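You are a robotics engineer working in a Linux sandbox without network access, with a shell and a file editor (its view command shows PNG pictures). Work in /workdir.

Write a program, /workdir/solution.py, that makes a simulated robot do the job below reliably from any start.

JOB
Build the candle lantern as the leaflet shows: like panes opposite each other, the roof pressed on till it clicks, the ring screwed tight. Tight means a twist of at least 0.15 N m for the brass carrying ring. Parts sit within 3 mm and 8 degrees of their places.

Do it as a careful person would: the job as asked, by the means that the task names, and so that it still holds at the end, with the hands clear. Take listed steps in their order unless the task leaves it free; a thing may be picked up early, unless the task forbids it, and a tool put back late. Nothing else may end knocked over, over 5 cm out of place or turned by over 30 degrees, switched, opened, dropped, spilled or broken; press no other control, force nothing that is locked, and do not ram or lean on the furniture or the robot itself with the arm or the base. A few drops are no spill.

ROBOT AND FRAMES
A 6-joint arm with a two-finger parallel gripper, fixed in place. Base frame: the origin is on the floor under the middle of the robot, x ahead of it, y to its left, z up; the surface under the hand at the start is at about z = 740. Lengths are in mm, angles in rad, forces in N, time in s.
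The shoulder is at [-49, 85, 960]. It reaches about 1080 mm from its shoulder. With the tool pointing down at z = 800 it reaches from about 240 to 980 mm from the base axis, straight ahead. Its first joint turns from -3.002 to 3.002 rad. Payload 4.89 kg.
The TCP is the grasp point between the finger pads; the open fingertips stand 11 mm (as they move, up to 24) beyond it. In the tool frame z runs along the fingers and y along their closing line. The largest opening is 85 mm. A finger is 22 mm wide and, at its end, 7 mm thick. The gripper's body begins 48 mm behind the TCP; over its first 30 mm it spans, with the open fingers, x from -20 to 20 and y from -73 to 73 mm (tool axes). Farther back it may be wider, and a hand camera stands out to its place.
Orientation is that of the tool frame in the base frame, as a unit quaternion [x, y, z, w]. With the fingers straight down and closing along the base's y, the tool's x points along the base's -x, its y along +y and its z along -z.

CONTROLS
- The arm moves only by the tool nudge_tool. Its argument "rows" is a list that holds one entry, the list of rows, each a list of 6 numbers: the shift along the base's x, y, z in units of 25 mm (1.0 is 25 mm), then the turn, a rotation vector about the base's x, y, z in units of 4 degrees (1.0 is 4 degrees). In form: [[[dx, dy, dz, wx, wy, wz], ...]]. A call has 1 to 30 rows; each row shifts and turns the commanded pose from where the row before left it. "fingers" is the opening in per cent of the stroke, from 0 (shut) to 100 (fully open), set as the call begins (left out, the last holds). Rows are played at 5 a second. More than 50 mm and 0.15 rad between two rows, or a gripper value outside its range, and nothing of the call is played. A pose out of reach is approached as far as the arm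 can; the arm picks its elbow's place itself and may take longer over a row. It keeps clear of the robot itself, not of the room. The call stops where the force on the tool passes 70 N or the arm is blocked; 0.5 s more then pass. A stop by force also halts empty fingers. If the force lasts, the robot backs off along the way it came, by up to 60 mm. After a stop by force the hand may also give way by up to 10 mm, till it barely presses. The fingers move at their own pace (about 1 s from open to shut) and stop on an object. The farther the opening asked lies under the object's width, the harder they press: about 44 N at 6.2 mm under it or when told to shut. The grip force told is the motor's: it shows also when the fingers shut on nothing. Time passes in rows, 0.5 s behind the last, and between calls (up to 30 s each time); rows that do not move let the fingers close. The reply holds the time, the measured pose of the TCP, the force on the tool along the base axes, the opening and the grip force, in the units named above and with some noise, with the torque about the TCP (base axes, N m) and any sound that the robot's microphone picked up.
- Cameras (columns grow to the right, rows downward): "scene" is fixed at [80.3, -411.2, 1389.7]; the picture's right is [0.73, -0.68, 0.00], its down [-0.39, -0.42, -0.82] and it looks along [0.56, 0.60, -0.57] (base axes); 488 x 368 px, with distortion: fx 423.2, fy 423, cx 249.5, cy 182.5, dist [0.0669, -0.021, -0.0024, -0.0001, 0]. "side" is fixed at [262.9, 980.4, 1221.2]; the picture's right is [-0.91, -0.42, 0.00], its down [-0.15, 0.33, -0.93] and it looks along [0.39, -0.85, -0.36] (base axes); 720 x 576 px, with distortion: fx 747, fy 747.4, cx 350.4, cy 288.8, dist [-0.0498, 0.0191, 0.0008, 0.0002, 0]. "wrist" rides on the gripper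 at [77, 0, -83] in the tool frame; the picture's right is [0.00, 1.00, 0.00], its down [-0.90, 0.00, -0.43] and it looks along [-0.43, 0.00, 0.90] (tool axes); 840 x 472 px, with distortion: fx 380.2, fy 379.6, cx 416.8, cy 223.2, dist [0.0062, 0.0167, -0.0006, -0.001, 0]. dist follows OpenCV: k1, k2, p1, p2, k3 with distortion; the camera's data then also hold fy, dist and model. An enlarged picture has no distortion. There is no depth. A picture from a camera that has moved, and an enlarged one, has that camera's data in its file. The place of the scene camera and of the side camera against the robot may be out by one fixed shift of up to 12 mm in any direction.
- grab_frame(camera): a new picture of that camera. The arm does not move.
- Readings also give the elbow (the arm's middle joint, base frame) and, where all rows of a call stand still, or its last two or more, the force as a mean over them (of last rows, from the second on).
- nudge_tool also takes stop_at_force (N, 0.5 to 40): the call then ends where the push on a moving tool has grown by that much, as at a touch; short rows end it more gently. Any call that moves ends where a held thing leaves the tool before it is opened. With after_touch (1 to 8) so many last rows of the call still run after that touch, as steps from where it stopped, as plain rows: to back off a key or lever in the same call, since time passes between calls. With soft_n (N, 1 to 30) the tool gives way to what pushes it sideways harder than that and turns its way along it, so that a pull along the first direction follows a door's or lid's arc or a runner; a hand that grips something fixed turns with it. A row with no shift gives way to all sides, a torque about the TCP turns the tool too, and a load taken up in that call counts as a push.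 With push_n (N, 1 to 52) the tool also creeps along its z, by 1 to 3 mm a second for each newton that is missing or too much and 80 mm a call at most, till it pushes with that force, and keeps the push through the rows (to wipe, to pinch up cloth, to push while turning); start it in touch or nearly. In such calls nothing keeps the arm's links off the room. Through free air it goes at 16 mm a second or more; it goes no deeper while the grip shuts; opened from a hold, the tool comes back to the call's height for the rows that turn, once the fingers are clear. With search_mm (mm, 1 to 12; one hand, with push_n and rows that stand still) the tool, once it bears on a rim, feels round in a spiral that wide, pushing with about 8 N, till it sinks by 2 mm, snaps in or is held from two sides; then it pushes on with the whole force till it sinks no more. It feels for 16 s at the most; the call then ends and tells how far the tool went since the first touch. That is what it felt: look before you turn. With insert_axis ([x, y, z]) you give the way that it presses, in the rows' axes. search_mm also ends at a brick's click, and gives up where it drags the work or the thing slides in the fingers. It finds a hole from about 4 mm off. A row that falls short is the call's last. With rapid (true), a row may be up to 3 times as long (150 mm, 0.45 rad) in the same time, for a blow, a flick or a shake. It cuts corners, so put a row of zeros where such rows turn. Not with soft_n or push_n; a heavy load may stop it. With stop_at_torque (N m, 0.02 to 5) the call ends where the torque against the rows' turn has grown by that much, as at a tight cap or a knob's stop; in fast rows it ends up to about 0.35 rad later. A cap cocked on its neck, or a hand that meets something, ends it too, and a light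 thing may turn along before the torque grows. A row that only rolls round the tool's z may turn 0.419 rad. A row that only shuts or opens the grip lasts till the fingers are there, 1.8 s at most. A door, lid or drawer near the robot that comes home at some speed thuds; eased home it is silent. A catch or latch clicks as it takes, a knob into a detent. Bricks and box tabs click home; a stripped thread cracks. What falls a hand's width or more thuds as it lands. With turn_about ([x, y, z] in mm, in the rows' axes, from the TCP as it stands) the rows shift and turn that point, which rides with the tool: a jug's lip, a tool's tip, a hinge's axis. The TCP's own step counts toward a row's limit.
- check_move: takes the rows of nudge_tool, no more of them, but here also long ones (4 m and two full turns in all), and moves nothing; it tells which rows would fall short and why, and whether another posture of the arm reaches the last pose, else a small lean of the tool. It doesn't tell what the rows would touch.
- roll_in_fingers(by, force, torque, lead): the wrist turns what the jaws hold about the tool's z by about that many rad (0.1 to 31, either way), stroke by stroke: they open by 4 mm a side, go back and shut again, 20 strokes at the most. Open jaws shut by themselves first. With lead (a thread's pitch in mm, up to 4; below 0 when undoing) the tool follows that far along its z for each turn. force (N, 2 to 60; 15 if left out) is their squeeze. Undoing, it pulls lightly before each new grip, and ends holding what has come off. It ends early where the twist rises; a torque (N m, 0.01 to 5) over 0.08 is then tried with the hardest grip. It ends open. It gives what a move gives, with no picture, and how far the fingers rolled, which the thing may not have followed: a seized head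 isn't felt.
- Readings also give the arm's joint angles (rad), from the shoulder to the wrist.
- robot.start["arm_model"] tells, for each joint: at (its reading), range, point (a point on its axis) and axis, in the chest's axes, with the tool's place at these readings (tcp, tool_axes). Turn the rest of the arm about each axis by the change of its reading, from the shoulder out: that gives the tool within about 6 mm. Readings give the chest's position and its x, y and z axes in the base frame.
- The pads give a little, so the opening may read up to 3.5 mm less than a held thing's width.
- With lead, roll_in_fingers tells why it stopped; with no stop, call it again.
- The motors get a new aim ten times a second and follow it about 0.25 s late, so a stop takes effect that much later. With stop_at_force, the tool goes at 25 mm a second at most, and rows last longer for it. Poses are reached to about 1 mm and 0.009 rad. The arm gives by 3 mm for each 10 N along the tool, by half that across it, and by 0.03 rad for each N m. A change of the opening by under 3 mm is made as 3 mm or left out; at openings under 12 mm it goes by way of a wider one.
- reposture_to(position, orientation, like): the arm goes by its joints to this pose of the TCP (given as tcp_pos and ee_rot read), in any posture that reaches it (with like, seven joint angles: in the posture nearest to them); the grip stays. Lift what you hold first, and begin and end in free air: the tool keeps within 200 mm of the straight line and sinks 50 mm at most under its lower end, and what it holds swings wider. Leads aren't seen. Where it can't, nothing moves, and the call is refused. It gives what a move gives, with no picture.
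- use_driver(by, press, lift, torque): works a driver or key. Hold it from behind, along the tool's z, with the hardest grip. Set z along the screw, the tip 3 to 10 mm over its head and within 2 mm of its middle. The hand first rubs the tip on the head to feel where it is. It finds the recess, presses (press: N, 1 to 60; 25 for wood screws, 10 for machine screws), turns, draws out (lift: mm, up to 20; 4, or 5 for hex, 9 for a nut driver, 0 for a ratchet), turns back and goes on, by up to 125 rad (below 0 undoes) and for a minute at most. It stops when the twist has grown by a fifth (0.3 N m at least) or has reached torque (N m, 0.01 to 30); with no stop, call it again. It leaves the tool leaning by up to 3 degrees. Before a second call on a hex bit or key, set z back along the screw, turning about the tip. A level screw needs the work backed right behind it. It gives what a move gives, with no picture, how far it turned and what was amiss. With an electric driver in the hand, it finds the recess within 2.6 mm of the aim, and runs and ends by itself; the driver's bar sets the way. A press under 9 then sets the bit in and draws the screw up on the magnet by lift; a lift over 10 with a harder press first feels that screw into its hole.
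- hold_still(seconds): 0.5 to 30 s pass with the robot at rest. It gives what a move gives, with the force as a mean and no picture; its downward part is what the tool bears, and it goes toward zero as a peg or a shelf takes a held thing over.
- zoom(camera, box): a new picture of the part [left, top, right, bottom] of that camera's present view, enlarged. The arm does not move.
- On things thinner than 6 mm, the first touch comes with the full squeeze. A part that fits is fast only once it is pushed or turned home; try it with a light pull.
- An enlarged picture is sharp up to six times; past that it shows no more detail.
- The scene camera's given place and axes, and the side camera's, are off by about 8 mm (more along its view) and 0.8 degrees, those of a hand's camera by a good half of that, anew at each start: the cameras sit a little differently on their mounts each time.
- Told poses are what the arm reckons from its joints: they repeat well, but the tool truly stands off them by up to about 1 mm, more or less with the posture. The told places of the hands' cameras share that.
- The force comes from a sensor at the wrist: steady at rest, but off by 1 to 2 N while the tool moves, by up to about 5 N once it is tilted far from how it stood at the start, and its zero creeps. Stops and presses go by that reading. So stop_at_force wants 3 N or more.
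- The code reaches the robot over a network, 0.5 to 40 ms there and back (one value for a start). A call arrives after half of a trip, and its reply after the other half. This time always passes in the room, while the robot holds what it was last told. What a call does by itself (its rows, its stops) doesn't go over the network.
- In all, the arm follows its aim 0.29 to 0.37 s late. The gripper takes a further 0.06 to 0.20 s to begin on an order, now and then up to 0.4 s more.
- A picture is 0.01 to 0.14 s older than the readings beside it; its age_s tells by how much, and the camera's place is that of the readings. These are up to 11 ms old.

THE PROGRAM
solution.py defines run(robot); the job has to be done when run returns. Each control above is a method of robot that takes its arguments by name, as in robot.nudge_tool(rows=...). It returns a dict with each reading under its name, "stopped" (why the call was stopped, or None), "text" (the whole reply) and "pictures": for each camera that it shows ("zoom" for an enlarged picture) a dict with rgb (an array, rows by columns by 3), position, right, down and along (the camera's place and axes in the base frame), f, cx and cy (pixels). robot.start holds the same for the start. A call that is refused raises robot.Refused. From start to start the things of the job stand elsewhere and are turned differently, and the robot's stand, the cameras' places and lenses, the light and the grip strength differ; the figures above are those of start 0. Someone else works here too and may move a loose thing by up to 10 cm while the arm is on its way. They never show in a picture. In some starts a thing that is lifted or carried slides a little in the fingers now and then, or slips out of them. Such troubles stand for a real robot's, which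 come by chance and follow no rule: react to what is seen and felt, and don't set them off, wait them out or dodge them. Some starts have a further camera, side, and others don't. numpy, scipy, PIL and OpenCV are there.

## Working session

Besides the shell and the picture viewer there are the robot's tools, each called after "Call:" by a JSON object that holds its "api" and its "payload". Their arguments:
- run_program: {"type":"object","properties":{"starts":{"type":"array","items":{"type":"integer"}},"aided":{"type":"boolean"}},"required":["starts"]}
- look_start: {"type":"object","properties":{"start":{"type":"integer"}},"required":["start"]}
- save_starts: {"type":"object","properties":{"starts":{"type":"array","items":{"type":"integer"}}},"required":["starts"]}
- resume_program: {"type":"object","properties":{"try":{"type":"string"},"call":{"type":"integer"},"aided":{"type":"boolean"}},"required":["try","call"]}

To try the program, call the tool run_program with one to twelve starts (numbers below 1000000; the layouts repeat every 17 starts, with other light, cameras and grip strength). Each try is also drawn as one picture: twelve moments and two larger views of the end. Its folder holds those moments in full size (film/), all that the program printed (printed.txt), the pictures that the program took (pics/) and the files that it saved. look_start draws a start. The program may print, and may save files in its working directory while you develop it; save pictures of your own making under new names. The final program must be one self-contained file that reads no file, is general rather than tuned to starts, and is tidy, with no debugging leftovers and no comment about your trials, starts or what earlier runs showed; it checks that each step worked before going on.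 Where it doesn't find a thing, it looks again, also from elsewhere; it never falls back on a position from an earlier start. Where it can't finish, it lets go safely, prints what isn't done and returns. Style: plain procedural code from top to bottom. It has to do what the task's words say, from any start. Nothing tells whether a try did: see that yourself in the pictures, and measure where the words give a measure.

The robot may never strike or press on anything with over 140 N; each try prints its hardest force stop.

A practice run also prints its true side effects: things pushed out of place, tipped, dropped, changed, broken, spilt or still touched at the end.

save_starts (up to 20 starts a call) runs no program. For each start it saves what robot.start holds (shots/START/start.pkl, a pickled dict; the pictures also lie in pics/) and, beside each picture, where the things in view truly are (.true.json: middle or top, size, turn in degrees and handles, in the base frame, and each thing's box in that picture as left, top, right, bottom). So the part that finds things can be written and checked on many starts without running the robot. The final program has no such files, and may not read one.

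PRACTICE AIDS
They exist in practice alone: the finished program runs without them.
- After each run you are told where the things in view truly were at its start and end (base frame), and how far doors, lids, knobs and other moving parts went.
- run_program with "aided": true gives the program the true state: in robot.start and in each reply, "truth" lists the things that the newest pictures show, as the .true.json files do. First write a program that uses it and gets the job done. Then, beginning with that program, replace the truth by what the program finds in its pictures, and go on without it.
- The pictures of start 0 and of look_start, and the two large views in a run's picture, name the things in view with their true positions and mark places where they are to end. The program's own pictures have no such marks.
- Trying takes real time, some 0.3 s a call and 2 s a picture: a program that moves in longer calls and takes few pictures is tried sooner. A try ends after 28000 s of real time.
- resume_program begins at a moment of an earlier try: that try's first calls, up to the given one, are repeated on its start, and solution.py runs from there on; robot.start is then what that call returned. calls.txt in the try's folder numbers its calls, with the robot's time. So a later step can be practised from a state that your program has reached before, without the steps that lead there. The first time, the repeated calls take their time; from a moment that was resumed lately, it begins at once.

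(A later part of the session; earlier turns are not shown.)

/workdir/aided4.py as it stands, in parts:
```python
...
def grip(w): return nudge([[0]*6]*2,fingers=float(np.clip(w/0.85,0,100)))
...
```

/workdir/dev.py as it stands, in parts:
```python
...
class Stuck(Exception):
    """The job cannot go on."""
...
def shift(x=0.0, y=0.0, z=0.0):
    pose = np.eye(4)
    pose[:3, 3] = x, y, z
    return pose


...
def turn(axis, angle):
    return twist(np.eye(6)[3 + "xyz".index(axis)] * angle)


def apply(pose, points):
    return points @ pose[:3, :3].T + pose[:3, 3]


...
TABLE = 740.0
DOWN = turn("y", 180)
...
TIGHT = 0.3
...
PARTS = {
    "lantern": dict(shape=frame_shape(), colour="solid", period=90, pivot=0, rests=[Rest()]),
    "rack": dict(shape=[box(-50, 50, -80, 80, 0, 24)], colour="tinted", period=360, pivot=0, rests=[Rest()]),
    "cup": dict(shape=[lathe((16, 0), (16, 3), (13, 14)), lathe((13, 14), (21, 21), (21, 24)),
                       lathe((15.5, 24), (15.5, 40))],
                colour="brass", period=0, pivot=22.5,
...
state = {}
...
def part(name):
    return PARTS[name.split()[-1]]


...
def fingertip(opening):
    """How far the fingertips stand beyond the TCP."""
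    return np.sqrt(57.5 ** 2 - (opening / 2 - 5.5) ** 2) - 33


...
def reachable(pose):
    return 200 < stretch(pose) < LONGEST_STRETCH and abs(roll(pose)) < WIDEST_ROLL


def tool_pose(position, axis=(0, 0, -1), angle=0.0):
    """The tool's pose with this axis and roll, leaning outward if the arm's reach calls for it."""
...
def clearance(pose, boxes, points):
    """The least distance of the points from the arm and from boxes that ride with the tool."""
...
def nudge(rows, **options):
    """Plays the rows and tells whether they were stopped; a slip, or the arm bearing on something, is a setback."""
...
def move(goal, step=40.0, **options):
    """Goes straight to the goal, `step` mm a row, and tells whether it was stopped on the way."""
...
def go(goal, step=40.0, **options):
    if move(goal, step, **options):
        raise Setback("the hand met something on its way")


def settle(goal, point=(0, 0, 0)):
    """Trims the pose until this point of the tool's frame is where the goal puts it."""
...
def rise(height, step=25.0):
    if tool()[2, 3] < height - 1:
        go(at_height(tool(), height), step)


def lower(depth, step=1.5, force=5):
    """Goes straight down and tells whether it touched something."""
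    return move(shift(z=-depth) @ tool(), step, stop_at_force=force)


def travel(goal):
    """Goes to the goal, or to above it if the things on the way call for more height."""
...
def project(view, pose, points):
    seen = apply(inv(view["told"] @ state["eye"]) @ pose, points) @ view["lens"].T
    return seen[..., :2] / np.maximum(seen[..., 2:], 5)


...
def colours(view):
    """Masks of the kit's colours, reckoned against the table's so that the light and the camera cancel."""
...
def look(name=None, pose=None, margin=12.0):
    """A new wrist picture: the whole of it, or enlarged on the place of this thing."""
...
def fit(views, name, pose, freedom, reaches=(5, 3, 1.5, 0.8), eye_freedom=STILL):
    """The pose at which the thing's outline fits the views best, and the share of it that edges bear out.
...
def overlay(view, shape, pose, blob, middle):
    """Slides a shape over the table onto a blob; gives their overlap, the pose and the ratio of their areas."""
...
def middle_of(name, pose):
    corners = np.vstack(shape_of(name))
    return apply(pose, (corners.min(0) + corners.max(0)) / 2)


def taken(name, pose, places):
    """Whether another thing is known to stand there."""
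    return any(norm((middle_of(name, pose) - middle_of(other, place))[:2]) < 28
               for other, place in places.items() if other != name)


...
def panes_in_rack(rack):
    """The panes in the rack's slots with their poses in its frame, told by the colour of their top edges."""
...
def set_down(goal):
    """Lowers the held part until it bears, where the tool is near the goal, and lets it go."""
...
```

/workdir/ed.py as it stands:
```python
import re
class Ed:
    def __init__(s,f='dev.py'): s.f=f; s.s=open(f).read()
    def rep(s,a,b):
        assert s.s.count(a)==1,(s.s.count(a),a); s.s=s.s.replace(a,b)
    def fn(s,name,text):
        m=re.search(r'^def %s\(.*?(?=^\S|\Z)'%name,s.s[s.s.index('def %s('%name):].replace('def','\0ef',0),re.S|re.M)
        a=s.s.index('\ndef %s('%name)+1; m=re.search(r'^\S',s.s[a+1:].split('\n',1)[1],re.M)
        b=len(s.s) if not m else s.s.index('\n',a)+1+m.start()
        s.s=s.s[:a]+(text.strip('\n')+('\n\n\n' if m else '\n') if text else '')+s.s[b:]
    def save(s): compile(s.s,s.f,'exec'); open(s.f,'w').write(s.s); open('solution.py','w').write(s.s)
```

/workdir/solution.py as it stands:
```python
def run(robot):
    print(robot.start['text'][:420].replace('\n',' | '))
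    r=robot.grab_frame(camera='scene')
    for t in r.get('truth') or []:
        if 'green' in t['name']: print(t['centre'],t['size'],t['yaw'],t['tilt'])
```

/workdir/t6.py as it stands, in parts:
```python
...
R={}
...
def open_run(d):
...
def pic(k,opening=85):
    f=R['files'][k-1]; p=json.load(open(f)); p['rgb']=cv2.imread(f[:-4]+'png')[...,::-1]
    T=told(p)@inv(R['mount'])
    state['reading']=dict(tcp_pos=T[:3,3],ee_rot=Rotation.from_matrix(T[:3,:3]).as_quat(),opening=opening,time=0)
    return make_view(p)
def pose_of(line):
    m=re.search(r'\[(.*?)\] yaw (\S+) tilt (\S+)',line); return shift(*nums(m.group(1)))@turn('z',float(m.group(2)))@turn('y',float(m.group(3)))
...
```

```bash
cd /workdir; grep -h -o "heard: [a-z, ]*" runs/0{18,21,22,23}*/log.txt | sort | uniq -c; cat > p3.py <<'EOF'
from ed import Ed
e=Ed()
e.rep('''    rise(grip[2, 3] + 30, 8)
    if slot:
        rise(grip[2, 3] + 120)
''','''    rise(grip[2, 3] + (120 if slot else 30), 8)
    if slot:
''')
e.rep('''        poses = [shift(along, slot, 8) @ turn("x", lean) for along in range(-15, 16) for lean in np.arange(-5, 5.1, 0.25)]
        x, y = project(view, rack, np.array([apply(pose, edge) for pose in poses])).astype(np.float32).transpose(2, 0, 1)
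        for colour, tint in (("amber", view["yellow"] / 0.5), ("green", view["red"] / -0.33)):
            strength = cv2.remap(tint, x, y, cv2.INTER_LINEAR, borderMode=cv2.BORDER_REPLICATE).mean(1)
''','''        poses = [shift(along, slot, 8) @ lean for along in range(-40, 41) for lean in leans]
        pixels = project(view, rack, np.array([apply(pose, edge) for pose in poses]))
        for colour, tint in (("amber", view["yellow"] / 0.5), ("green", view["red"] / -0.33)):
            strength = sample(tint, pixels).mean(1)
''')
e.rep('''    edge, panes = np.linspace((-43, 0, 104), (43, 0, 104), 87), {}
''','''    edge, panes = np.linspace((-43, 0, 104), (43, 0, 104), 87), {}
    leans = [turn("x", angle) for angle in np.arange(-5, 5.1, 0.25)]
''')
e.rep('''    view = look("rack", rack)
''','''    view = look("rack", rack, 25)
''')
e.rep('''def grown(mask, pixels):''','''def sample(image, pixels):
    return cv2.remap(image, pixels.astype(np.float32), None, cv2.INTER_LINEAR, borderMode=cv2.BORDER_REPLICATE)


def grown(mask, pixels):''')
e.rep('''    x, y = (pixels[:, None] + steps[:, None] * normals[:, None]).astype(np.float32).transpose(2, 0, 1)
    slope = norm(np.gradient(cv2.remap(view["rgb"], x, y, cv2.INTER_LINEAR, borderMode=cv2.BORDER_REPLICATE), axis=1), axis=2)
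    match = cv2.remap(colours(view)[colour].astype(np.float32), x, y, cv2.INTER_LINEAR)
''','''    lines = pixels[:, None] + steps[:, None] * normals[:, None]
    slope = norm(np.gradient(sample(view["rgb"], lines), axis=1), axis=2)
    match = sample(colours(view)[colour].astype(np.float32), lines)
''')
e.rep('''def set_down(goal):
    """Lowers the held part until it bears, where the tool is near the goal, and lets it go."""
    name = state["held"]
    if not move(shift(z=25) @ goal, 4, stop_at_force=5):
        settle(shift(z=25) @ goal, state["in hand"][:3, 3])
        lower(35, 1, 4)''','''def set_down(goal, height=20):
    """Lines the tool up at this height over the goal, lowers the held part until it bears, and lets it go."""
    name, over = state["held"], shift(z=height) @ goal
    if not move(over, 4, stop_at_force=5):
        settle(over, state["in hand"][:3, 3])
        lower(height + 10, 1, 4)''')
e.rep('''        travel(goal)
        set_down(goal)''','''        travel(goal)
        set_down(goal, 70)''')
e.rep('''        raise Stuck("the roof does not click")
''','''        raise Stuck("the roof does not click")
    print("The roof has clicked home.")
''')
e.rep('''        if felt > TIGHT:
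''','''        if felt > TIGHT:
            print(f"The ring is tight at {felt:.2f} N m.")
''')
e.rep('''    for call in range(60):''','''    for _ in range(60):''')
e.rep(''' if call else 0  #DEV''',''' if _ else 0  #DEV''')
e.save()
EOF
python3 p3.py; cat > t12.py <<'EOF'
from t6 import *
import time
bad=0;n=0;t0=time.time()
for d in sorted(glob.glob('runs/02[13]*')):
    open_run(d); L=R['log'].split('\n')
    for i,l in enumerate(L):
        if 'examine rack' in l:
            rack=pose_of(l); k=int(l.split()[-1][1:]); old={}
            j=i+1
            while 'grip' not in L[j] and 'SETB' not in L[j]:
                if 'slot' in L[j] and re.match(r'\s*[\d.]+\s+\[',L[j+1]) and float(L[j+1].split()[-1])>0.4: old[' '.join(L[j].split()[2:4])+' pane']=pose_of(L[j+1])
                j+=1
            v=pic(k); dev.look=lambda *a: v
            new=panes_in_rack(rack); n+=1
            if set(new)!=set(old) or any(abs(new[s][0,3]-old[s][0,3])>0.7 for s in new): print(d,k,{s:p[0,3].round(1) for s,p in old.items()},{s:p[0,3].round(1) for s,p in new.items()})
print(n,(time.time()-t0)/n)
EOF
python3 t12.py
```

```text
     35 heard: snap
      5 heard: thud
runs/021_start46 45 {'-60 amber pane': np.float64(0.5), '-20 amber pane': np.float64(0.6), '20 green pane': np.float64(1.9), '60 green pane': np.float64(1.1)} {'-60 amber pane': np.float64(-0.4), '-20 amber pane': np.float64(-0.4), '20 green pane': np.float64(0.3), '60 green pane': np.float64(0.1)}
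runs/023_start51 65 {'-60 green pane': np.float64(1.3), '-20 green pane': np.float64(0.9)} {'-60 green pane': np.float64(0.9), '-20 green pane': np.float64(0.0)}
runs/023_start55 86 {'20 green pane': np.float64(15.2), '60 green pane': np.float64(0.1)} {'20 green pane': np.float64(23.6), '60 green pane': np.float64(0.0)}
runs/023_start55 92 {'20 green pane': np.float64(15.1), '60 green pane': np.float64(0.0)} {'20 green pane': np.float64(22.8), '60 green pane': np.float64(0.0)}
97 0.2892734291627235
```

```bash
cd /workdir; cp dev.py dev_v6.py; cat > mk.sh <<'EOF'
grep -v '#DEV' dev.py > solution.py && python3 -c "import solution" && wc -l solution.py
EOF
sh mk.sh; python3 -m pyflakes solution.py 2>&1 | head; awk 'length>120{print FNR": "length": "$0}' solution.py; sed -n 100,146p solution.py
```

```text
1126 solution.py
python3.13: No module named pyflakes
159: 121:     return part(name)["shape"] + [apply(pose, piece) for other, pose in inside.items() for piece in part(other)["shape"]]
576: 134:                     tries = {yaw: overlay(view, shape, shift(z=TABLE) @ turn("z", yaw) @ rest, blob, middle)[:2] for yaw in set(yaws)}
604: 135:         if known is None or norm((middle_of(name, pose) - middle_of(name, known))[:2]) > 25 and not taken(name, pose, state["places"]):
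619: 126:         pose = tool_pose(state["shoulder"] + 600 * outward / norm(outward), lean * outward / norm(outward) - [0, 0, 1], angle)
700: 121:         pose, support = fit(views, "lantern", pose, (8, 8, 0, 0, 0, 3), (16, 14, 10, 6, 3, 1.5, 0.8), (5, 5, 8, 1, 1, 1))
720: 125:                 pose, support = fit([view], "edge", rack @ poses[strength.argmax()], (2, 0.3, 0, 0.6, 0, 0.5), (2, 1.2, 0.8))
844: 128:     turns = [np.eye(4)] + [turn(axis, angle) for axis, loose in zip("xyz", play[3:]) if loose > 3 for angle in (-14, -5, 5, 14)]
930: 128:         if all(reachable(pose) and reachable(shift(z=lift) @ pose) and clearance(pose, boxes, points) > room for pose in poses):
959: 135:     grips = [shift(z=height + 11 * abs(np.sin(np.radians(lean)))) @ turn("z", yaw) @ turn("y", lean) @ shift(z=fingertip(girth)) @ DOWN
975: 121:     """Tips a lying part to its next rest toward upright or, if there is no room for that, moves it to where there is."""
1029: 126:             nudge([[0, 0, -lead / 25 / count, 0, 0, -rest / 4 / count]] * count, turn_about=axis, stop_at_torque=0.1, **press)
1053: 122:     """Puts the held part in its place, makes it fast, lets go and checks that it stays; gives its pose in the lantern."""
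TABLE = 740.0
DOWN = turn("y", 180)
STILL = [0.0] * 6
LONGEST_STRETCH = 806
WIDEST_ROLL = 165
LEAST_ROOM = -5
RACK_SLOTS = (-60, -20, 20, 60)
TIGHT = 0.3

# A way to rest on the table: the tilt, the pivot's height, the width across it, and the spin about the own axis.
Rest = namedtuple("Rest", "tilt height girth spin", defaults=(0, 0, 0, 0))

# shape: convex pieces. period: the turn after which it looks the same when upright (0 if round).
# pivot: where along its axis it is gripped when it lies.
# width, hold, grips: for the grip from above, the opening, the fingertips' height over the foot, and
# the turn between two such grips. play: how far it may shift and turn in that grip.
# mouth, bears, seat: the foot's height where it meets its place, where it bears on it, and when home.
# slack: how far from that height the touch may come, since a part can slide in the fingers.
PARTS = {
    "lantern": dict(shape=frame_shape(), colour="solid", period=90, pivot=0, rests=[Rest()]),
    "rack": dict(shape=[box(-50, 50, -80, 80, 0, 24)], colour="tinted", period=360, pivot=0, rests=[Rest()]),
    "cup": dict(shape=[lathe((16, 0), (16, 3), (13, 14)), lathe((13, 14), (21, 21), (21, 24)),
                       lathe((15.5, 24), (15.5, 40))],
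                colour="brass", period=0, pivot=22.5,
                rests=[Rest(0, 22.5), Rest(77, 20.8, 42), Rest(109, 20.3, 42), Rest(180, 17.5, 42)],
                width=31, hold=27, grips=15, play=(0.7, 0.5, 8, 0, 0.7, 0),
                mouth=28, bears=14, seat=14, slack=7),
    "candle": dict(shape=[lathe((10, 0), (11, 2), (11, 52), (7, 56))],
                   colour="wax", period=0, pivot=32, rests=[Rest(0, 32), Rest(90, 11, 22), Rest(180, 24, 22)],
                   width=22, hold=26, grips=15, play=(1, 0.5, 8, 0, 1.5, 0),
                   mouth=54, bears=38, seat=38, slack=7),
    "pane": dict(shape=[box(-43, 43, -1.5, 1.5, 0, 104)], colour="tinted",
                 width=3, hold=84, grips=180, mouth=128, bears=14, seat=14, slack=20),
    "edge": dict(shape=[box(-43, 43, -1.5, 1.5, 103.8, 104)], colour="tinted", pivot=104, play=(0, 1, 0, 0, 0, 0.3)),
    "roof": dict(shape=[square((60, 0), (60, 9), (21, 36)), lathe((19.2, 36), (19.2, 58)),
                        lathe((2.8, 58), (2.8, 79), (2, 80))],
                 colour="tinted", period=90, pivot=0, rests=[Rest()],
                 width=38, hold=37.5, grips=90, play=(2.5, 1, 8, 0.4, 2.5, 6),
                 mouth=122, bears=116, seat=114, slack=4.5),
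    "cowl": dict(shape=[lathe((27, 0), (27, 8), (7, 13))],
                 colour="dark", period=0, pivot=5, rests=[Rest(0, 5), Rest(90, 27, 54), Rest(180, 8, 54)],
                 width=54, hold=1.5, grips=15, play=(0.7, 0.5, 8, 0, 0.7, 0),
                 mouth=194, bears=172, seat=172, slack=7),
    "ring": dict(shape=ring_shape(), colour="yellow", period=180, pivot=28.6,
                 rests=[Rest(0, 28.6), Rest(73.3, 18.4, 6.3, 90), Rest(99.4, 5.8, 37.5)],
                 width=37.5, hold=11, grips=180, play=(2, 3, 8, 5, 4, 2),
                 mouth=194, bears=191.3, seat=185, slack=2),
```

```bash
cd /workdir; cat > p4.py <<'EOF'
from ed import Ed
e=Ed()
e.rep('''    inside = state["contents"].get(name, {})
    return part(name)["shape"] + [apply(pose, piece) for other, pose in inside.items() for piece in part(other)["shape"]]''','''    inside = state["contents"].get(name, {}).items()
    return part(name)["shape"] + [apply(pose, piece) for other, pose in inside for piece in part(other)["shape"]]''')
e.rep('''            rest = shift(z=height) @ turn("y", tilt)''','''            rest = shift(z=TABLE + height) @ turn("y", tilt)''')
e.rep('''overlay(view, shape, shift(z=TABLE) @ rest, blob, middle)[2]''','''overlay(view, shape, rest, blob, middle)[2]''')
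e.rep('''overlay(view, shape, shift(z=TABLE) @ turn("z", yaw) @ rest, blob, middle)''','''overlay(view, shape, turn("z", yaw) @ rest, blob, middle)''')
e.rep('''        if known is None or norm((middle_of(name, pose) - middle_of(name, known))[:2]) > 25 and not taken(name, pose, state["places"]):
''','''        moved = known is not None and norm((middle_of(name, pose) - middle_of(name, known))[:2]) > 25
        if known is None or moved and not taken(name, pose, state["places"]):
''')
e.rep('''    for lean in np.arange(0, 0.8, 0.04):
        pose = tool_pose(state["shoulder"] + 600 * outward / norm(outward), lean * outward / norm(outward) - [0, 0, 1], angle)''','''    outward /= norm(outward)
    for lean in np.arange(0, 0.8, 0.04):
        pose = tool_pose(state["shoulder"] + 600 * outward, lean * outward - [0, 0, 1], angle)''')
e.rep('''(8, 8, 0, 0, 0, 3), (16, 14, 10, 6, 3, 1.5, 0.8), (5, 5, 8, 1, 1, 1))''','''(8, 8, 0, 0, 0, 3),
                            reaches=(16, 14, 10, 6, 3, 1.5, 0.8), eye_freedom=(5, 5, 8, 1, 1, 1))''')
e.rep('''                pose, support = fit([view], "edge", rack @ poses[strength.argmax()], (2, 0.3, 0, 0.6, 0, 0.5), (2, 1.2, 0.8))''','''                guess = rack @ poses[strength.argmax()]
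                pose, support = fit([view], "edge", guess, (2, 0.3, 0, 0.6, 0, 0.5), (2, 1.2, 0.8))''')
e.rep('''    turns = [np.eye(4)] + [turn(axis, angle) for axis, loose in zip("xyz", play[3:]) if loose > 3 for angle in (-14, -5, 5, 14)]''','''    loose = [axis for axis, angle in zip("xyz", play[3:]) if angle > 3]
    turns = [np.eye(4)] + [turn(axis, angle) for axis in loose for angle in (-14, -5, 5, 14)]''')
e.rep('''        if all(reachable(pose) and reachable(shift(z=lift) @ pose) and clearance(pose, boxes, points) > room for pose in poses):''','''        if all(reachable(pose) and reachable(shift(z=lift) @ pose) and clearance(pose, boxes, points) > room
               for pose in poses):''')
e.rep('''    grips = [shift(z=height + 11 * abs(np.sin(np.radians(lean)))) @ turn("z", yaw) @ turn("y", lean) @ shift(z=fingertip(girth)) @ DOWN
''','''    grips = [turn("z", yaw) @ grip_down_to(height, girth, lean)
''')
e.fn('top_grip','''def grip_down_to(height, width, lean):
    """The tool's pose, leaning about its closing line, that has the fingertips' lowest corners at this height."""
    middle = shift(z=height + 11 * abs(np.sin(np.radians(lean))))
    return middle @ turn("y", lean) @ shift(z=fingertip(width)) @ DOWN


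def top_grip(name, lean=0):
    """The tool's pose, in the part's frame, for the grip from above."""
    return grip_down_to(part(name)["hold"], part(name)["width"], lean)
''')
e.rep('''"""Tips a lying part to its next rest toward upright or, if there is no room for that, moves it to where there is."""''','''"""Tips a lying part to its next rest toward upright, or first moves it to where there is room for that."""''')
e.rep('''"""Puts the held part in its place, makes it fast, lets go and checks that it stays; gives its pose in the lantern."""''','''"""Puts the held part in its place, makes it fast, lets go and checks that it stays; gives its seat."""''')
e.rep('''can slide in the fingers.
PARTS''','''can slide in the fingers.
# "edge" is a pane's top edge, which stands in for the clear pane in pictures.
PARTS''')
e.save()
EOF
python3 p4.py; cp dev.py dev_v6.py; sh mk.sh; awk 'length>120' solution.py; grep -n -E 'log\(|pickle|draw\(' solution.py; python3 - <<'EOF'
import ast,re
s=open('/workdir/solution.py').read(); t=ast.parse(s)
for n in t.body:
    if isinstance(n,ast.FunctionDef):
        if len(re.findall(r'\b%s\b'%n.name,s))<2: print('unused fn',n.name)
        st={x.id for x in ast.walk(n) if isinstance(x,ast.Name) and isinstance(x.ctx,ast.Store)}|{a.arg for a in n.args.args}
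        ld={x.id for x in ast.walk(n) if isinstance(x,ast.Name) and isinstance(x.ctx,ast.Load)}
        if st-ld-{'_'}: print(n.name,st-ld)
print('\n\n\n\n' in s)
EOF
```

```text
1138 solution.py
            nudge([[0, 0, -lead / 25 / count, 0, 0, -rest / 4 / count]] * count, turn_about=axis, stop_at_torque=0.1, **press)
400:    hue = np.log(pixels[:, :2] / pixels[:, 1:])
409:        red, yellow = np.log(relative[..., 0] / relative[..., 1]), np.log(relative[..., 1] / relative[..., 2])
unused fn run
False
```

Call:
{"api": "run_program", "payload": {"starts": [62]}}

```text
start 62: the program ran to its end; ended at 831 s after 474 calls; force stops 0; side effects: none; picture: runs/028_start62/film.png
truly, at the start (base frame, mm): cast lantern frame middle [583.0, 445.0, 801.0], turned -64.0 degrees; brass candle cup middle [872.0, 279.0, 760.0], turned -140.0 degrees; beeswax candle middle [726.0, 77.0, 768.0], turned -86.0 degrees; amber glass pane middle [779.0, 381.0, 800.0], turned -34.0 degrees; green glass pane middle [824.0, 448.0, 800.0], turned -34.0 degrees; amber glass pane middle [801.0, 414.0, 800.0], turned -34.0 degrees; green glass pane middle [846.0, 481.0, 800.0], turned -34.0 degrees; chimney cowl middle [620.0, -10.0, 747.0], turned -155.0 degrees; copper lantern roof middle [711.0, 214.0, 780.0], turned -157.0 degrees; brass carrying ring middle [562.0, 263.0, 747.0], turned -66.0 degrees
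truly, at the end (base frame, mm): cast lantern frame middle [583.0, 445.0, 801.0], turned -64.0 degrees; brass candle cup middle [583.0, 445.0, 774.0], turned -131.0 degrees; beeswax candle middle [584.0, 445.0, 806.0], turned -56.0 degrees; amber glass pane middle [562.0, 488.0, 806.0], turned 26.0 degrees; green glass pane middle [541.0, 425.0, 806.0], turned 116.0 degrees; amber glass pane middle [603.0, 403.0, 806.0], turned 26.0 degrees; green glass pane middle [626.0, 466.0, 806.0], turned 116.0 degrees; chimney cowl middle [584.0, 446.0, 919.0], turned -114.0 degrees; copper lantern roof middle [583.0, 445.0, 894.0], turned -154.0 degrees; brass carrying ring middle [583.0, 445.0, 949.0], turned 24.0 degrees
The roof has clicked home.
The ring is tight at 0.32 N m.
The lantern is built.
```

```bash
cd /workdir; python3 - <<'EOF'
from ed import Ed
e=Ed()
e.rep('''            nudge([[0, 0, -lead / 25 / count, 0, 0, -rest / 4 / count]] * count, turn_about=axis, stop_at_torque=0.1, **press)''','''            row = np.array([0, 0, -lead / 25, 0, 0, -rest / 4]) / count
            nudge([row] * count, turn_about=axis, stop_at_torque=0.1, **press)''')
e.save()
EOF
cp dev.py dev_v6.py; sh mk.sh; cp solution.py final_v6.py
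```

```text
1139 solution.py
```

Call:
{"api": "run_program", "payload": {"starts": [63,64,65,66,67,68,69,70,71,72,73,74]}}

```text
start 63: the program ran to its end; ended at 816 s after 470 calls; force stops 0; side effects: none; picture: runs/029_start63/film.png
truly, at the start (base frame, mm): cast lantern frame middle [493.0, 405.0, 801.0], turned 153.0 degrees; brass candle cup middle [680.0, 191.0, 760.0], turned -56.0 degrees; beeswax candle middle [681.0, 270.0, 768.0], turned -179.0 degrees; amber glass pane middle [691.0, 385.0, 800.0], turned -5.0 degrees; green glass pane middle [699.0, 465.0, 800.0], turned -5.0 degrees; amber glass pane middle [695.0, 425.0, 800.0], turned -5.0 degrees; green glass pane middle [702.0, 505.0, 800.0], turned -5.0 degrees; chimney cowl middle [534.0, -172.0, 747.0], turned 126.0 degrees; copper lantern roof middle [617.0, 42.0, 780.0], turned -156.0 degrees; brass carrying ring middle [597.0, 179.0, 747.0], turned 121.0 degrees
truly, at the end (base frame, mm): cast lantern frame middle [493.0, 406.0, 801.0], turned 153.0 degrees; brass candle cup middle [493.0, 405.0, 774.0], turned 6.0 degrees; beeswax candle middle [493.0, 406.0, 806.0], turned -135.0 degrees; amber glass pane middle [451.0, 427.0, 806.0], turned 63.0 degrees; green glass pane middle [471.0, 364.0, 806.0], turned -27.0 degrees; amber glass pane middle [535.0, 384.0, 806.0], turned 63.0 degrees; green glass pane middle [515.0, 448.0, 806.0], turned -27.0 degrees; chimney cowl middle [493.0, 405.0, 919.0], turned -139.0 degrees; copper lantern roof middle [493.0, 406.0, 894.0], turned -117.0 degrees; brass carrying ring middle [493.0, 406.0, 949.0], turned -149.0 degrees; slotted pane rack middle [697.0, 445.0, 752.0], turned -5.0 degrees
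The roof has clicked home.
The ring is tight at 0.36 N m.
The lantern is built.

start 64: the program ran to its end; ended at 851 s after 494 calls; force stops 0; side effects: none; picture: runs/029_start64/film.png
truly, at the start (base frame, mm): cast lantern frame middle [618.0, 107.0, 801.0], turned 88.0 degrees; brass candle cup middle [645.0, 340.0, 760.0], turned 155.0 degrees; beeswax candle middle [735.0, 243.0, 768.0], turned 58.0 degrees; amber glass pane middle [790.0, 370.0, 800.0], turned 16.0 degrees; green glass pane middle [767.0, 447.0, 800.0], turned 16.0 degrees; amber glass pane middle [779.0, 409.0, 800.0], turned 16.0 degrees; green glass pane middle [756.0, 485.0, 800.0], turned 16.0 degrees; chimney cowl middle [581.0, -41.0, 747.0], turned 93.0 degrees; copper lantern roof middle [800.0, -85.0, 780.0], turned -25.0 degrees; brass carrying ring middle [541.0, 340.0, 747.0], turned -64.0 degrees
truly, at the end (base frame, mm): cast lantern frame middle [618.0, 107.0, 801.0], turned 88.0 degrees; brass candle cup middle [618.0, 107.0, 774.0], turned 139.0 degrees; beeswax candle middle [619.0, 106.0, 806.0], turned 41.0 degrees; amber glass pane middle [619.0, 153.0, 806.0], turned -2.0 degrees; green glass pane middle [572.0, 108.0, 806.0], turned -91.0 degrees; amber glass pane middle [617.0, 59.0, 806.0], turned -2.0 degrees; green glass pane middle [665.0, 106.0, 806.0], turned -92.0 degrees; chimney cowl middle [619.0, 106.0, 919.0], turned 47.0 degrees; copper lantern roof middle [618.0, 107.0, 894.0], turned -1.0 degrees; brass carrying ring middle [618.0, 107.0, 949.0], turned -3.0 degrees
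The roof has clicked home.
The ring is tight at 0.32 N m.
The lantern is built.

start 65: the program ran to its end; ended at 935 s after 539 calls; force stops 0; side effects: none; picture: runs/029_start65/film.png
truly, at the start (base frame, mm): cast lantern frame middle [602.0, 279.0, 801.0], turned 162.0 degrees; brass candle cup middle [548.0, -101.0, 760.0], turned 65.0 degrees; beeswax candle middle [537.0, -13.0, 768.0], turned -116.0 degrees; amber glass pane middle [616.0, 403.0, 800.0], turned 4.0 degrees; green glass pane middle [611.0, 483.0, 800.0], turned 4.0 degrees; amber glass pane middle [614.0, 443.0, 800.0], turned 4.0 degrees; green glass pane middle [608.0, 523.0, 800.0], turned 4.0 degrees; chimney cowl middle [660.0, -109.0, 747.0], turned 92.0 degrees; copper lantern roof middle [732.0, 31.0, 780.0], turned -164.0 degrees; brass carrying ring middle [751.0, 244.0, 747.0], turned -110.0 degrees; slotted pane rack middle [612.0, 463.0, 752.0], turned 4.0 degrees
truly, at the end (base frame, mm): cast lantern frame middle [603.0, 279.0, 801.0], turned 162.0 degrees; brass candle cup middle [603.0, 280.0, 774.0], turned 84.0 degrees; beeswax candle middle [603.0, 280.0, 806.0], turned -116.0 degrees; amber glass pane middle [558.0, 294.0, 806.0], turned 72.0 degrees; green glass pane middle [588.0, 235.0, 806.0], turned -18.0 degrees; amber glass pane middle [648.0, 265.0, 806.0], turned 72.0 degrees; green glass pane middle [618.0, 324.0, 806.0], turned -18.0 degrees; chimney cowl middle [603.0, 279.0, 919.0], turned 88.0 degrees; copper lantern roof middle [603.0, 279.0, 894.0], turned 162.0 degrees; brass carrying ring middle [603.0, 279.0, 949.0], turned 11.0 degrees; slotted pane rack middle [612.0, 463.0, 752.0], turned 4.0 degrees
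Setback: the cup slipped.
The roof has clicked home.
The ring is tight at 0.37 N m.
The lantern is built.

start 66: the program ran to its end; ended at 882 s after 496 calls; force stops 0; side effects: none; picture: runs/029_start66/film.png
truly, at the start (base frame, mm): cast lantern frame middle [484.0, 106.0, 801.0], turned 153.0 degrees; brass candle cup middle [724.0, 231.0, 760.0], turned 13.0 degrees; beeswax candle middle [814.0, -24.0, 768.0], turned -133.0 degrees; amber glass pane middle [782.0, 429.0, 800.0], turned 17.0 degrees; green glass pane middle [758.0, 505.0, 800.0], turned 17.0 degrees; amber glass pane middle [770.0, 467.0, 800.0], turned 17.0 degrees; green glass pane middle [746.0, 544.0, 800.0], turned 17.0 degrees; chimney cowl middle [675.0, -2.0, 747.0], turned -16.0 degrees; copper lantern roof middle [589.0, 344.0, 780.0], turned 92.0 degrees; brass carrying ring middle [515.0, 490.0, 747.0], turned 66.0 degrees
truly, at the end (base frame, mm): cast lantern frame middle [484.0, 106.0, 801.0], turned 153.0 degrees; brass candle cup middle [484.0, 105.0, 774.0], turned -14.0 degrees; beeswax candle middle [484.0, 105.0, 806.0], turned -149.0 degrees; amber glass pane middle [442.0, 127.0, 806.0], turned 64.0 degrees; green glass pane middle [463.0, 63.0, 806.0], turned -26.0 degrees; amber glass pane middle [526.0, 85.0, 806.0], turned 64.0 degrees; green glass pane middle [504.0, 148.0, 806.0], turned -27.0 degrees; chimney cowl middle [484.0, 106.0, 919.0], turned -27.0 degrees; copper lantern roof middle [484.0, 106.0, 894.0], turned 63.0 degrees; brass carrying ring middle [484.0, 106.0, 949.0], turned 173.0 degrees
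Setback: the roof is no longer where it was.
The roof has clicked home.
The ring is tight at 0.35 N m.
The lantern is built.

start 67: the program ran to its end; ended at 923 s after 545 calls; force stops 0; side effects: none; picture: runs/029_start67/film.png
truly, at the start (base frame, mm): cast lantern frame middle [697.0, 266.0, 801.0], turned -153.0 degrees; brass candle cup middle [627.0, -7.0, 760.0], turned -169.0 degrees; beeswax candle middle [431.0, 211.0, 768.0], turned 14.0 degrees; amber glass pane middle [654.0, 450.0, 800.0], turned -2.0 degrees; green glass pane middle [657.0, 530.0, 800.0], turned -2.0 degrees; amber glass pane middle [656.0, 490.0, 800.0], turned -2.0 degrees; green glass pane middle [658.0, 570.0, 800.0], turned -2.0 degrees; chimney cowl middle [550.0, 291.0, 747.0], turned -29.0 degrees; copper lantern roof middle [501.0, 60.0, 780.0], turned 87.0 degrees; brass carrying ring middle [379.0, 561.0, 747.0], turned -120.0 degrees; slotted pane rack middle [656.0, 510.0, 752.0], turned -2.0 degrees
truly, at the end (base frame, mm): cast lantern frame middle [697.0, 266.0, 801.0], turned -153.0 degrees; brass candle cup middle [697.0, 265.0, 774.0], turned -127.0 degrees; beeswax candle middle [697.0, 266.0, 806.0], turned 23.0 degrees; amber glass pane middle [719.0, 224.0, 806.0], turned 27.0 degrees; green glass pane middle [740.0, 287.0, 806.0], turned -63.0 degrees; amber glass pane middle [676.0, 307.0, 806.0], turned 27.0 degrees; green glass pane middle [656.0, 244.0, 806.0], turned -63.0 degrees; chimney cowl middle [697.0, 266.0, 919.0], turned -1.0 degrees; copper lantern roof middle [697.0, 266.0, 894.0], turned 117.0 degrees; brass carrying ring middle [697.0, 266.0, 949.0], turned -174.0 degrees; lantern leaflet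 middle [927.0, 265.0, 873.0], turned -84.0 degrees
Setback: the ring slipped.
The roof has clicked home.
Setback: the ring slipped.
The ring is tight at 0.37 N m.
The lantern is built.

start 68: the program ran to its end; ended at 722 s after 461 calls; force stops 1, the hardest at 70 N; side effects: none; picture: runs/029_start68/film.png
truly, at the start (base frame, mm): cast lantern frame middle [567.0, 228.0, 801.0], turned -142.0 degrees; brass candle cup middle [800.0, -142.0, 760.0], turned 91.0 degrees; beeswax candle middle [688.0, -37.0, 768.0], turned 25.0 degrees; amber glass pane middle [789.0, 403.0, 800.0], turned 37.0 degrees; green glass pane middle [740.0, 467.0, 800.0], turned 37.0 degrees; amber glass pane middle [765.0, 435.0, 800.0], turned 37.0 degrees; green glass pane middle [716.0, 499.0, 800.0], turned 37.0 degrees; chimney cowl middle [535.0, -133.0, 747.0], turned -63.0 degrees; copper lantern roof middle [783.0, 116.0, 780.0], turned 27.0 degrees; brass carrying ring middle [798.0, 300.0, 747.0], turned -21.0 degrees
truly, at the end (base frame, mm): cast lantern frame middle [563.0, 233.0, 801.0], turned -142.0 degrees; brass candle cup middle [563.0, 233.0, 774.0], turned 145.0 degrees; beeswax candle middle [563.0, 233.0, 806.0], turned 72.0 degrees; amber glass pane middle [534.0, 270.0, 806.0], turned 38.0 degrees; green glass pane middle [526.0, 204.0, 806.0], turned -53.0 degrees; amber glass pane middle [592.0, 196.0, 806.0], turned 38.0 degrees; green glass pane middle [601.0, 262.0, 806.0], turned -52.0 degrees; chimney cowl middle [564.0, 233.0, 920.0], turned -38.0 degrees; copper lantern roof middle [563.0, 233.0, 895.0], turned 37.0 degrees; brass carrying ring middle [460.0, 421.0, 764.0], turned -17.0 degrees
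The roof has clicked home.
Setback: the cowl is not in its place.
Stopped: the cowl is not to be seen. Not fitted: cowl, ring.

start 69: the program ran to its end; ended at 879 s after 507 calls; force stops 0; side effects: none; picture: runs/029_start69/film.png
truly, at the start (base frame, mm): cast lantern frame middle [784.0, 224.0, 801.0], turned 113.0 degrees; brass candle cup middle [707.0, -33.0, 760.0], turned 124.0 degrees; beeswax candle middle [724.0, 338.0, 768.0], turned 153.0 degrees; amber glass pane middle [779.0, 424.0, 800.0], turned 8.0 degrees; green glass pane middle [768.0, 504.0, 800.0], turned 8.0 degrees; amber glass pane middle [774.0, 464.0, 800.0], turned 8.0 degrees; green glass pane middle [763.0, 543.0, 800.0], turned 8.0 degrees; chimney cowl middle [598.0, 54.0, 747.0], turned 178.0 degrees; copper lantern roof middle [540.0, 244.0, 780.0], turned 59.0 degrees; brass carrying ring middle [624.0, 433.0, 747.0], turned 60.0 degrees
truly, at the end (base frame, mm): cast lantern frame middle [784.0, 225.0, 801.0], turned 113.0 degrees; brass candle cup middle [785.0, 225.0, 774.0], turned 160.0 degrees; beeswax candle middle [785.0, 224.0, 806.0], turned -138.0 degrees; amber glass pane middle [767.0, 268.0, 806.0], turned 23.0 degrees; green glass pane middle [741.0, 207.0, 806.0], turned -67.0 degrees; amber glass pane middle [803.0, 181.0, 806.0], turned 23.0 degrees; green glass pane middle [828.0, 243.0, 806.0], turned -67.0 degrees; chimney cowl middle [785.0, 225.0, 919.0], turned -145.0 degrees; copper lantern roof middle [784.0, 225.0, 894.0], turned 112.0 degrees; brass carrying ring middle [784.0, 225.0, 949.0], turned -180.0 degrees; lantern leaflet middle [1029.0, 251.0, 873.0], turned -79.0 degrees
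The roof has clicked home.
The ring is tight at 0.33 N m.
The lantern is built.

start 70: the program ran to its end; ended at 830 s after 480 calls; force stops 0; side effects: none; picture: runs/029_start70/film.png
truly, at the start (base frame, mm): cast lantern frame middle [628.0, 220.0, 801.0], turned -1.0 degrees; brass candle cup middle [836.0, 253.0, 760.0], turned 169.0 degrees; beeswax candle middle [650.0, -49.0, 768.0], turned -167.0 degrees; amber glass pane middle [783.0, 386.0, 800.0], turned -31.0 degrees; green glass pane middle [824.0, 454.0, 800.0], turned -31.0 degrees; amber glass pane middle [804.0, 420.0, 800.0], turned -31.0 degrees; green glass pane middle [845.0, 488.0, 800.0], turned -31.0 degrees; chimney cowl middle [617.0, 58.0, 747.0], turned -29.0 degrees; copper lantern roof middle [899.0, 81.0, 780.0], turned -104.0 degrees; brass carrying ring middle [631.0, 531.0, 747.0], turned 65.0 degrees
truly, at the end (base frame, mm): cast lantern frame middle [628.0, 220.0, 801.0], turned -1.0 degrees; brass candle cup middle [629.0, 221.0, 774.0], turned 106.0 degrees; beeswax candle middle [629.0, 220.0, 806.0], turned -152.0 degrees; amber glass pane middle [630.0, 267.0, 806.0], turned -1.0 degrees; green glass pane middle [582.0, 221.0, 806.0], turned 89.0 degrees; amber glass pane middle [627.0, 174.0, 806.0], turned -2.0 degrees; green glass pane middle [676.0, 219.0, 806.0], turned 89.0 degrees; chimney cowl middle [629.0, 220.0, 919.0], turned -15.0 degrees; copper lantern roof middle [628.0, 220.0, 894.0], turned -91.0 degrees; brass carrying ring middle [628.0, 220.0, 949.0], turned -170.0 degrees
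Setback: the cup is no longer where it was.
The roof has clicked home.
The ring is tight at 0.31 N m.
The lantern is built.

start 71: the program ran to its end; ended at 882 s after 484 calls; force stops 0; side effects: none; picture: runs/029_start71/film.png
truly, at the start (base frame, mm): cast lantern frame middle [706.0, 419.0, 801.0], turned -2.0 degrees; brass candle cup middle [582.0, 118.0, 760.0], turned 152.0 degrees; beeswax candle middle [654.0, 19.0, 768.0], turned -85.0 degrees; amber glass pane middle [589.0, 551.0, 800.0], turned -22.0 degrees; green glass pane middle [619.0, 625.0, 800.0], turned -22.0 degrees; amber glass pane middle [604.0, 588.0, 800.0], turned -22.0 degrees; green glass pane middle [635.0, 662.0, 800.0], turned -22.0 degrees; chimney cowl middle [563.0, 284.0, 747.0], turned -173.0 degrees; copper lantern roof middle [575.0, -87.0, 780.0], turned 110.0 degrees; brass carrying ring middle [536.0, 359.0, 747.0], turned -34.0 degrees
truly, at the end (base frame, mm): cast lantern frame middle [706.0, 419.0, 801.0], turned -2.0 degrees; brass candle cup middle [706.0, 419.0, 774.0], turned 150.0 degrees; beeswax candle middle [706.0, 419.0, 806.0], turned -73.0 degrees; amber glass pane middle [705.0, 372.0, 806.0], turned -2.0 degrees; green glass pane middle [753.0, 417.0, 806.0], turned 88.0 degrees; amber glass pane middle [708.0, 465.0, 806.0], turned -2.0 degrees; green glass pane middle [659.0, 420.0, 806.0], turned 88.0 degrees; chimney cowl middle [705.0, 419.0, 919.0], turned 169.0 degrees; copper lantern roof middle [706.0, 419.0, 894.0], turned 88.0 degrees; brass carrying ring middle [706.0, 419.0, 949.0], turned 16.0 degrees; lantern leaflet middle [948.0, 238.0, 873.0], turned -106.0 degrees; slotted pane rack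 middle [612.0, 606.0, 752.0], turned -22.0 degrees
The roof has clicked home.
The ring is tight at 0.37 N m.
The lantern is built.

start 72: the program ran to its end; ended at 919 s after 508 calls; force stops 0; side effects: none; picture: runs/029_start72/film.png
truly, at the start (base frame, mm): cast lantern frame middle [519.0, 573.0, 801.0], turned -69.0 degrees; brass candle cup middle [803.0, 328.0, 760.0], turned -139.0 degrees; beeswax candle middle [750.0, 40.0, 768.0], turned 15.0 degrees; amber glass pane middle [706.0, 558.0, 800.0], turned 12.0 degrees; green glass pane middle [690.0, 636.0, 800.0], turned 12.0 degrees; amber glass pane middle [698.0, 597.0, 800.0], turned 12.0 degrees; green glass pane middle [681.0, 675.0, 800.0], turned 12.0 degrees; chimney cowl middle [631.0, 15.0, 747.0], turned -43.0 degrees; copper lantern roof middle [574.0, 305.0, 780.0], turned -172.0 degrees; brass carrying ring middle [561.0, 722.0, 747.0], turned 76.0 degrees
truly, at the end (base frame, mm): cast lantern frame middle [519.0, 573.0, 801.0], turned -69.0 degrees; brass candle cup middle [519.0, 573.0, 774.0], turned -129.0 degrees; beeswax candle middle [520.0, 573.0, 806.0], turned 36.0 degrees; amber glass pane middle [502.0, 617.0, 806.0], turned 21.0 degrees; green glass pane middle [475.0, 556.0, 806.0], turned 111.0 degrees; amber glass pane middle [536.0, 529.0, 806.0], turned 21.0 degrees; green glass pane middle [564.0, 590.0, 806.0], turned 111.0 degrees; chimney cowl middle [520.0, 573.0, 919.0], turned -6.0 degrees; copper lantern roof middle [519.0, 573.0, 894.0], turned -159.0 degrees; brass carrying ring middle [519.0, 573.0, 949.0], turned -141.0 degrees; slotted pane rack middle [694.0, 616.0, 752.0], turned 12.0 degrees
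The roof has clicked home.
The ring is tight at 0.37 N m.
The lantern is built.

start 73: the program ran to its end; ended at 860 s after 511 calls; force stops 0; side effects: none; picture: runs/029_start73/film.png
truly, at the start (base frame, mm): cast lantern frame middle [613.0, 278.0, 801.0], turned -72.0 degrees; brass candle cup middle [720.0, 80.0, 760.0], turned -34.0 degrees; beeswax candle middle [433.0, 287.0, 768.0], turned 65.0 degrees; amber glass pane middle [804.0, 454.0, 800.0], turned 8.0 degrees; green glass pane middle [793.0, 534.0, 800.0], turned 8.0 degrees; amber glass pane middle [799.0, 494.0, 800.0], turned 8.0 degrees; green glass pane middle [787.0, 573.0, 800.0], turned 8.0 degrees; chimney cowl middle [527.0, 119.0, 747.0], turned -42.0 degrees; copper lantern roof middle [664.0, -49.0, 780.0], turned -82.0 degrees; brass carrying ring middle [600.0, 491.0, 747.0], turned 140.0 degrees
truly, at the end (base frame, mm): cast lantern frame middle [613.0, 278.0, 801.0], turned -72.0 degrees; brass candle cup middle [613.0, 278.0, 774.0], turned -15.0 degrees; beeswax candle middle [613.0, 278.0, 806.0], turned 67.0 degrees; amber glass pane middle [628.0, 233.0, 806.0], turned 19.0 degrees; green glass pane middle [658.0, 293.0, 806.0], turned -72.0 degrees; amber glass pane middle [598.0, 322.0, 806.0], turned 18.0 degrees; green glass pane middle [569.0, 263.0, 806.0], turned -72.0 degrees; chimney cowl middle [613.0, 277.0, 919.0], turned -25.0 degrees; copper lantern roof middle [613.0, 278.0, 894.0], turned -72.0 degrees; brass carrying ring middle [613.0, 278.0, 949.0], turned -163.0 degrees
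The roof has clicked home.
The ring is tight at 0.36 N m.
The lantern is built.

start 74: the program ran to its end; ended at 873 s after 505 calls; force stops 0; side effects: none; picture: runs/029_start74/film.png
truly, at the start (base frame, mm): cast lantern frame middle [560.0, 246.0, 801.0], turned 0.0 degrees; brass candle cup middle [778.0, 295.0, 760.0], turned -108.0 degrees; beeswax candle middle [648.0, 287.0, 768.0], turned -78.0 degrees; amber glass pane middle [750.0, 447.0, 800.0], turned -22.0 degrees; green glass pane middle [780.0, 521.0, 800.0], turned -22.0 degrees; amber glass pane middle [765.0, 484.0, 800.0], turned -22.0 degrees; green glass pane middle [795.0, 558.0, 800.0], turned -22.0 degrees; chimney cowl middle [602.0, -48.0, 747.0], turned 17.0 degrees; copper lantern roof middle [834.0, 45.0, 780.0], turned -94.0 degrees; brass carrying ring middle [620.0, 420.0, 747.0], turned 156.0 degrees
truly, at the end (base frame, mm): cast lantern frame middle [560.0, 246.0, 801.0], turned 0.0 degrees; brass candle cup middle [560.0, 246.0, 774.0], turned -130.0 degrees; beeswax candle middle [560.0, 246.0, 806.0], turned 104.0 degrees; amber glass pane middle [560.0, 293.0, 806.0], turned -1.0 degrees; green glass pane middle [513.0, 246.0, 806.0], turned 90.0 degrees; amber glass pane middle [560.0, 199.0, 806.0], turned 0.0 degrees; green glass pane middle [606.0, 246.0, 806.0], turned 90.0 degrees; chimney cowl middle [561.0, 246.0, 919.0], turned 32.0 degrees; copper lantern roof middle [560.0, 246.0, 894.0], turned -90.0 degrees; brass carrying ring middle [560.0, 246.0, 949.0], turned 7.0 degrees
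The roof has clicked home.
The ring is tight at 0.35 N m.
The lantern is built.
```

```bash
cd /workdir; cp dev.py solution.py
```

```text
(no output)
```

Call:
{"api": "run_program", "payload": {"starts": [68]}}

```text
start 68: the program ran to its end; ended at 864 s after 509 calls; force stops 0; side effects: none; picture: runs/030_start68/film.png
truly, at the start (base frame, mm): cast lantern frame middle [567.0, 228.0, 801.0], turned -142.0 degrees; brass candle cup middle [800.0, -142.0, 760.0], turned 91.0 degrees; beeswax candle middle [688.0, -37.0, 768.0], turned 25.0 degrees; amber glass pane middle [789.0, 403.0, 800.0], turned 37.0 degrees; green glass pane middle [740.0, 467.0, 800.0], turned 37.0 degrees; amber glass pane middle [765.0, 435.0, 800.0], turned 37.0 degrees; green glass pane middle [716.0, 499.0, 800.0], turned 37.0 degrees; chimney cowl middle [535.0, -133.0, 747.0], turned -63.0 degrees; copper lantern roof middle [783.0, 116.0, 780.0], turned 27.0 degrees; brass carrying ring middle [798.0, 300.0, 747.0], turned -21.0 degrees
truly, at the end (base frame, mm): cast lantern frame middle [567.0, 228.0, 801.0], turned -142.0 degrees; brass candle cup middle [567.0, 228.0, 774.0], turned 143.0 degrees; beeswax candle middle [567.0, 229.0, 806.0], turned 83.0 degrees; amber glass pane middle [538.0, 265.0, 806.0], turned 38.0 degrees; green glass pane middle [529.0, 199.0, 806.0], turned -52.0 degrees; amber glass pane middle [596.0, 191.0, 806.0], turned 38.0 degrees; green glass pane middle [604.0, 256.0, 806.0], turned -52.0 degrees; chimney cowl middle [566.0, 228.0, 919.0], turned 6.0 degrees; copper lantern roof middle [567.0, 228.0, 894.0], turned 38.0 degrees; brass carrying ring middle [567.0, 228.0, 949.0], turned 7.0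 degrees
The roof has clicked home.
The ring is tight at 0.31 N m.
The lantern is built.
```

```bash
cd /workdir; awk '/grip roof/{f=1} f' runs/030_start68/log.txt | cut -c1-330 | grep -v "\['stops so far: 1'\]" | head -40
```

```text
 477.9 grip roof [781.9 115.6 800.4] yaw 26.9 tilt 180.0 72.05 0
 483.9   there roof [-1.1 -0.  -0.1] 0.99 d089
 493.5    settle 5 [-0.1  0.2 -0.2] [ 0.3  0.1 -0. ]
 493.5   there roof [ 1.   0.2 -0.2] 0.99 d090
 495.2   shut 38.0 [ 0.9  0.7 60.4] yaw 0.1 tilt 179.7 [-0.8, 0.3, 0.0]
 500.9   hold roof [-0.7  0.4  0.3] yaw -0.4 tilt 0.3 support 0.91 d091
 503.0   lantern [ 0.4 -0.2 -0. ] yaw -0.0 tilt 0.0 0.88 d092
 512.6    settle 7 [-0.3 -0.6 -0.3] [ 0.5 -0.3 -0.1]
 515.5   down roof (0, 0) True 0.08 [-0.2, 0.3, -0.3]
 515.5   lantern [ 0.1 -0.1 -0. ] yaw -0.0 tilt 0.0 0.87 d093
 517.8   press 15 115.98 [-2.3, -0.6, 13.3]
 520.0   press 25 115.88 [-4.5, -0.9, 22.7]
 522.3    !! [567.4, 228.5, 914.9] 38.0 [-6.4, -1.7, 32.5] ['heard: snap']
 522.3   press 35 114.77 [-6.4, -1.7, 32.5]
 524.5   eased 114.78 [-0.3, -3.2, 0.0]
 527.9   there roof [ 0.2  0.3 -0.7] 0.98 d094
 530.7 examine lantern [566.4 227.6 740. ] yaw 38.2 tilt 0.0 [0.98, 0.98] d095
 533.8 examine cowl [ 534.1 -132.4  740. ] yaw 0.2 tilt 0.0 [1.0, 1.0] d096
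 538.4   sides cowl [ 534.4 -132.6  740. ] yaw -0.2 tilt 0.0 [(0, 0.93), (180, 0.38)] d098
 538.4 grip cowl [ 534.4 -132.6  761.8] yaw -30.2 tilt 180.0 198.83 0
 546.4   there cowl [-0.1  0.4 -0. ] 0.88 d100
 555.1    settle 6 [-0.5  0.4  0.1] [-0.3 -0.3  0.1]
 555.1   there cowl [-0.2  0.   0.1] 0.93 d101
 556.8   shut 54.0 [ 0.4  0.1 21.8] yaw -0.1 tilt 179.6 [-0.7, 0.5, 0.1]
 563.7   hold cowl [ 0.1  0.5 -0.3] yaw 0.0 tilt 0.1 support 0.88 d102
 565.7   lantern [-0.2  0.2  0.7] yaw 0.0 tilt 0.0 0.96 d103
 572.3    settle 5 [-0.  -0.5  0.6] [ 0.1  0.3 -0. ]
 578.6   down cowl (0, 0) True 0.26 [-0.6, 0.2, 0.7]
 578.6   lantern [ 0.2 -0.2  0.8] yaw -0.0 tilt 0.0 0.96 d104
 582.1   there cowl [ 0.4  0.4 -0. ] 0.92 d105
 584.9 examine lantern [566.1 227.8 740. ] yaw 38.3 tilt 0.0 [1.0, 1.0] d106
 587.1 examine ring [459.1 399.2 740. ] yaw 65.1 tilt 0.0 [0.81, 0.24, 0.22] d107
 587.1 grip ring [459.1 399.2 774. ] yaw 65.1 tilt 180.0 56.3 0
 594.5   there ring [-0.  -0.1  0.1] 0.97 d109
 604.7    settle 6 [ 0.1  0.4 -0.2] [ 0.3  0.  -0.2]
 604.7   there ring [-0.1 -0.2  0.1] 0.98 d110
 606.4   shut 37.2 [-0.5 -0.1 34.3] yaw 0.3 tilt 179.7 [0.0, -0.2, 2.1]
 612.9   hold ring [-0.2  0.3 -0. ] yaw -0.3 tilt 0.1 support 0.96 d111
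 615.8   lantern [ 0.1 -0.2  0.6] yaw -0.0 tilt 0.0 0.98 d112
 620.4    settle 3 [ 0.3 -0.1  0.7] [ 0.   0.  -0.3]
```

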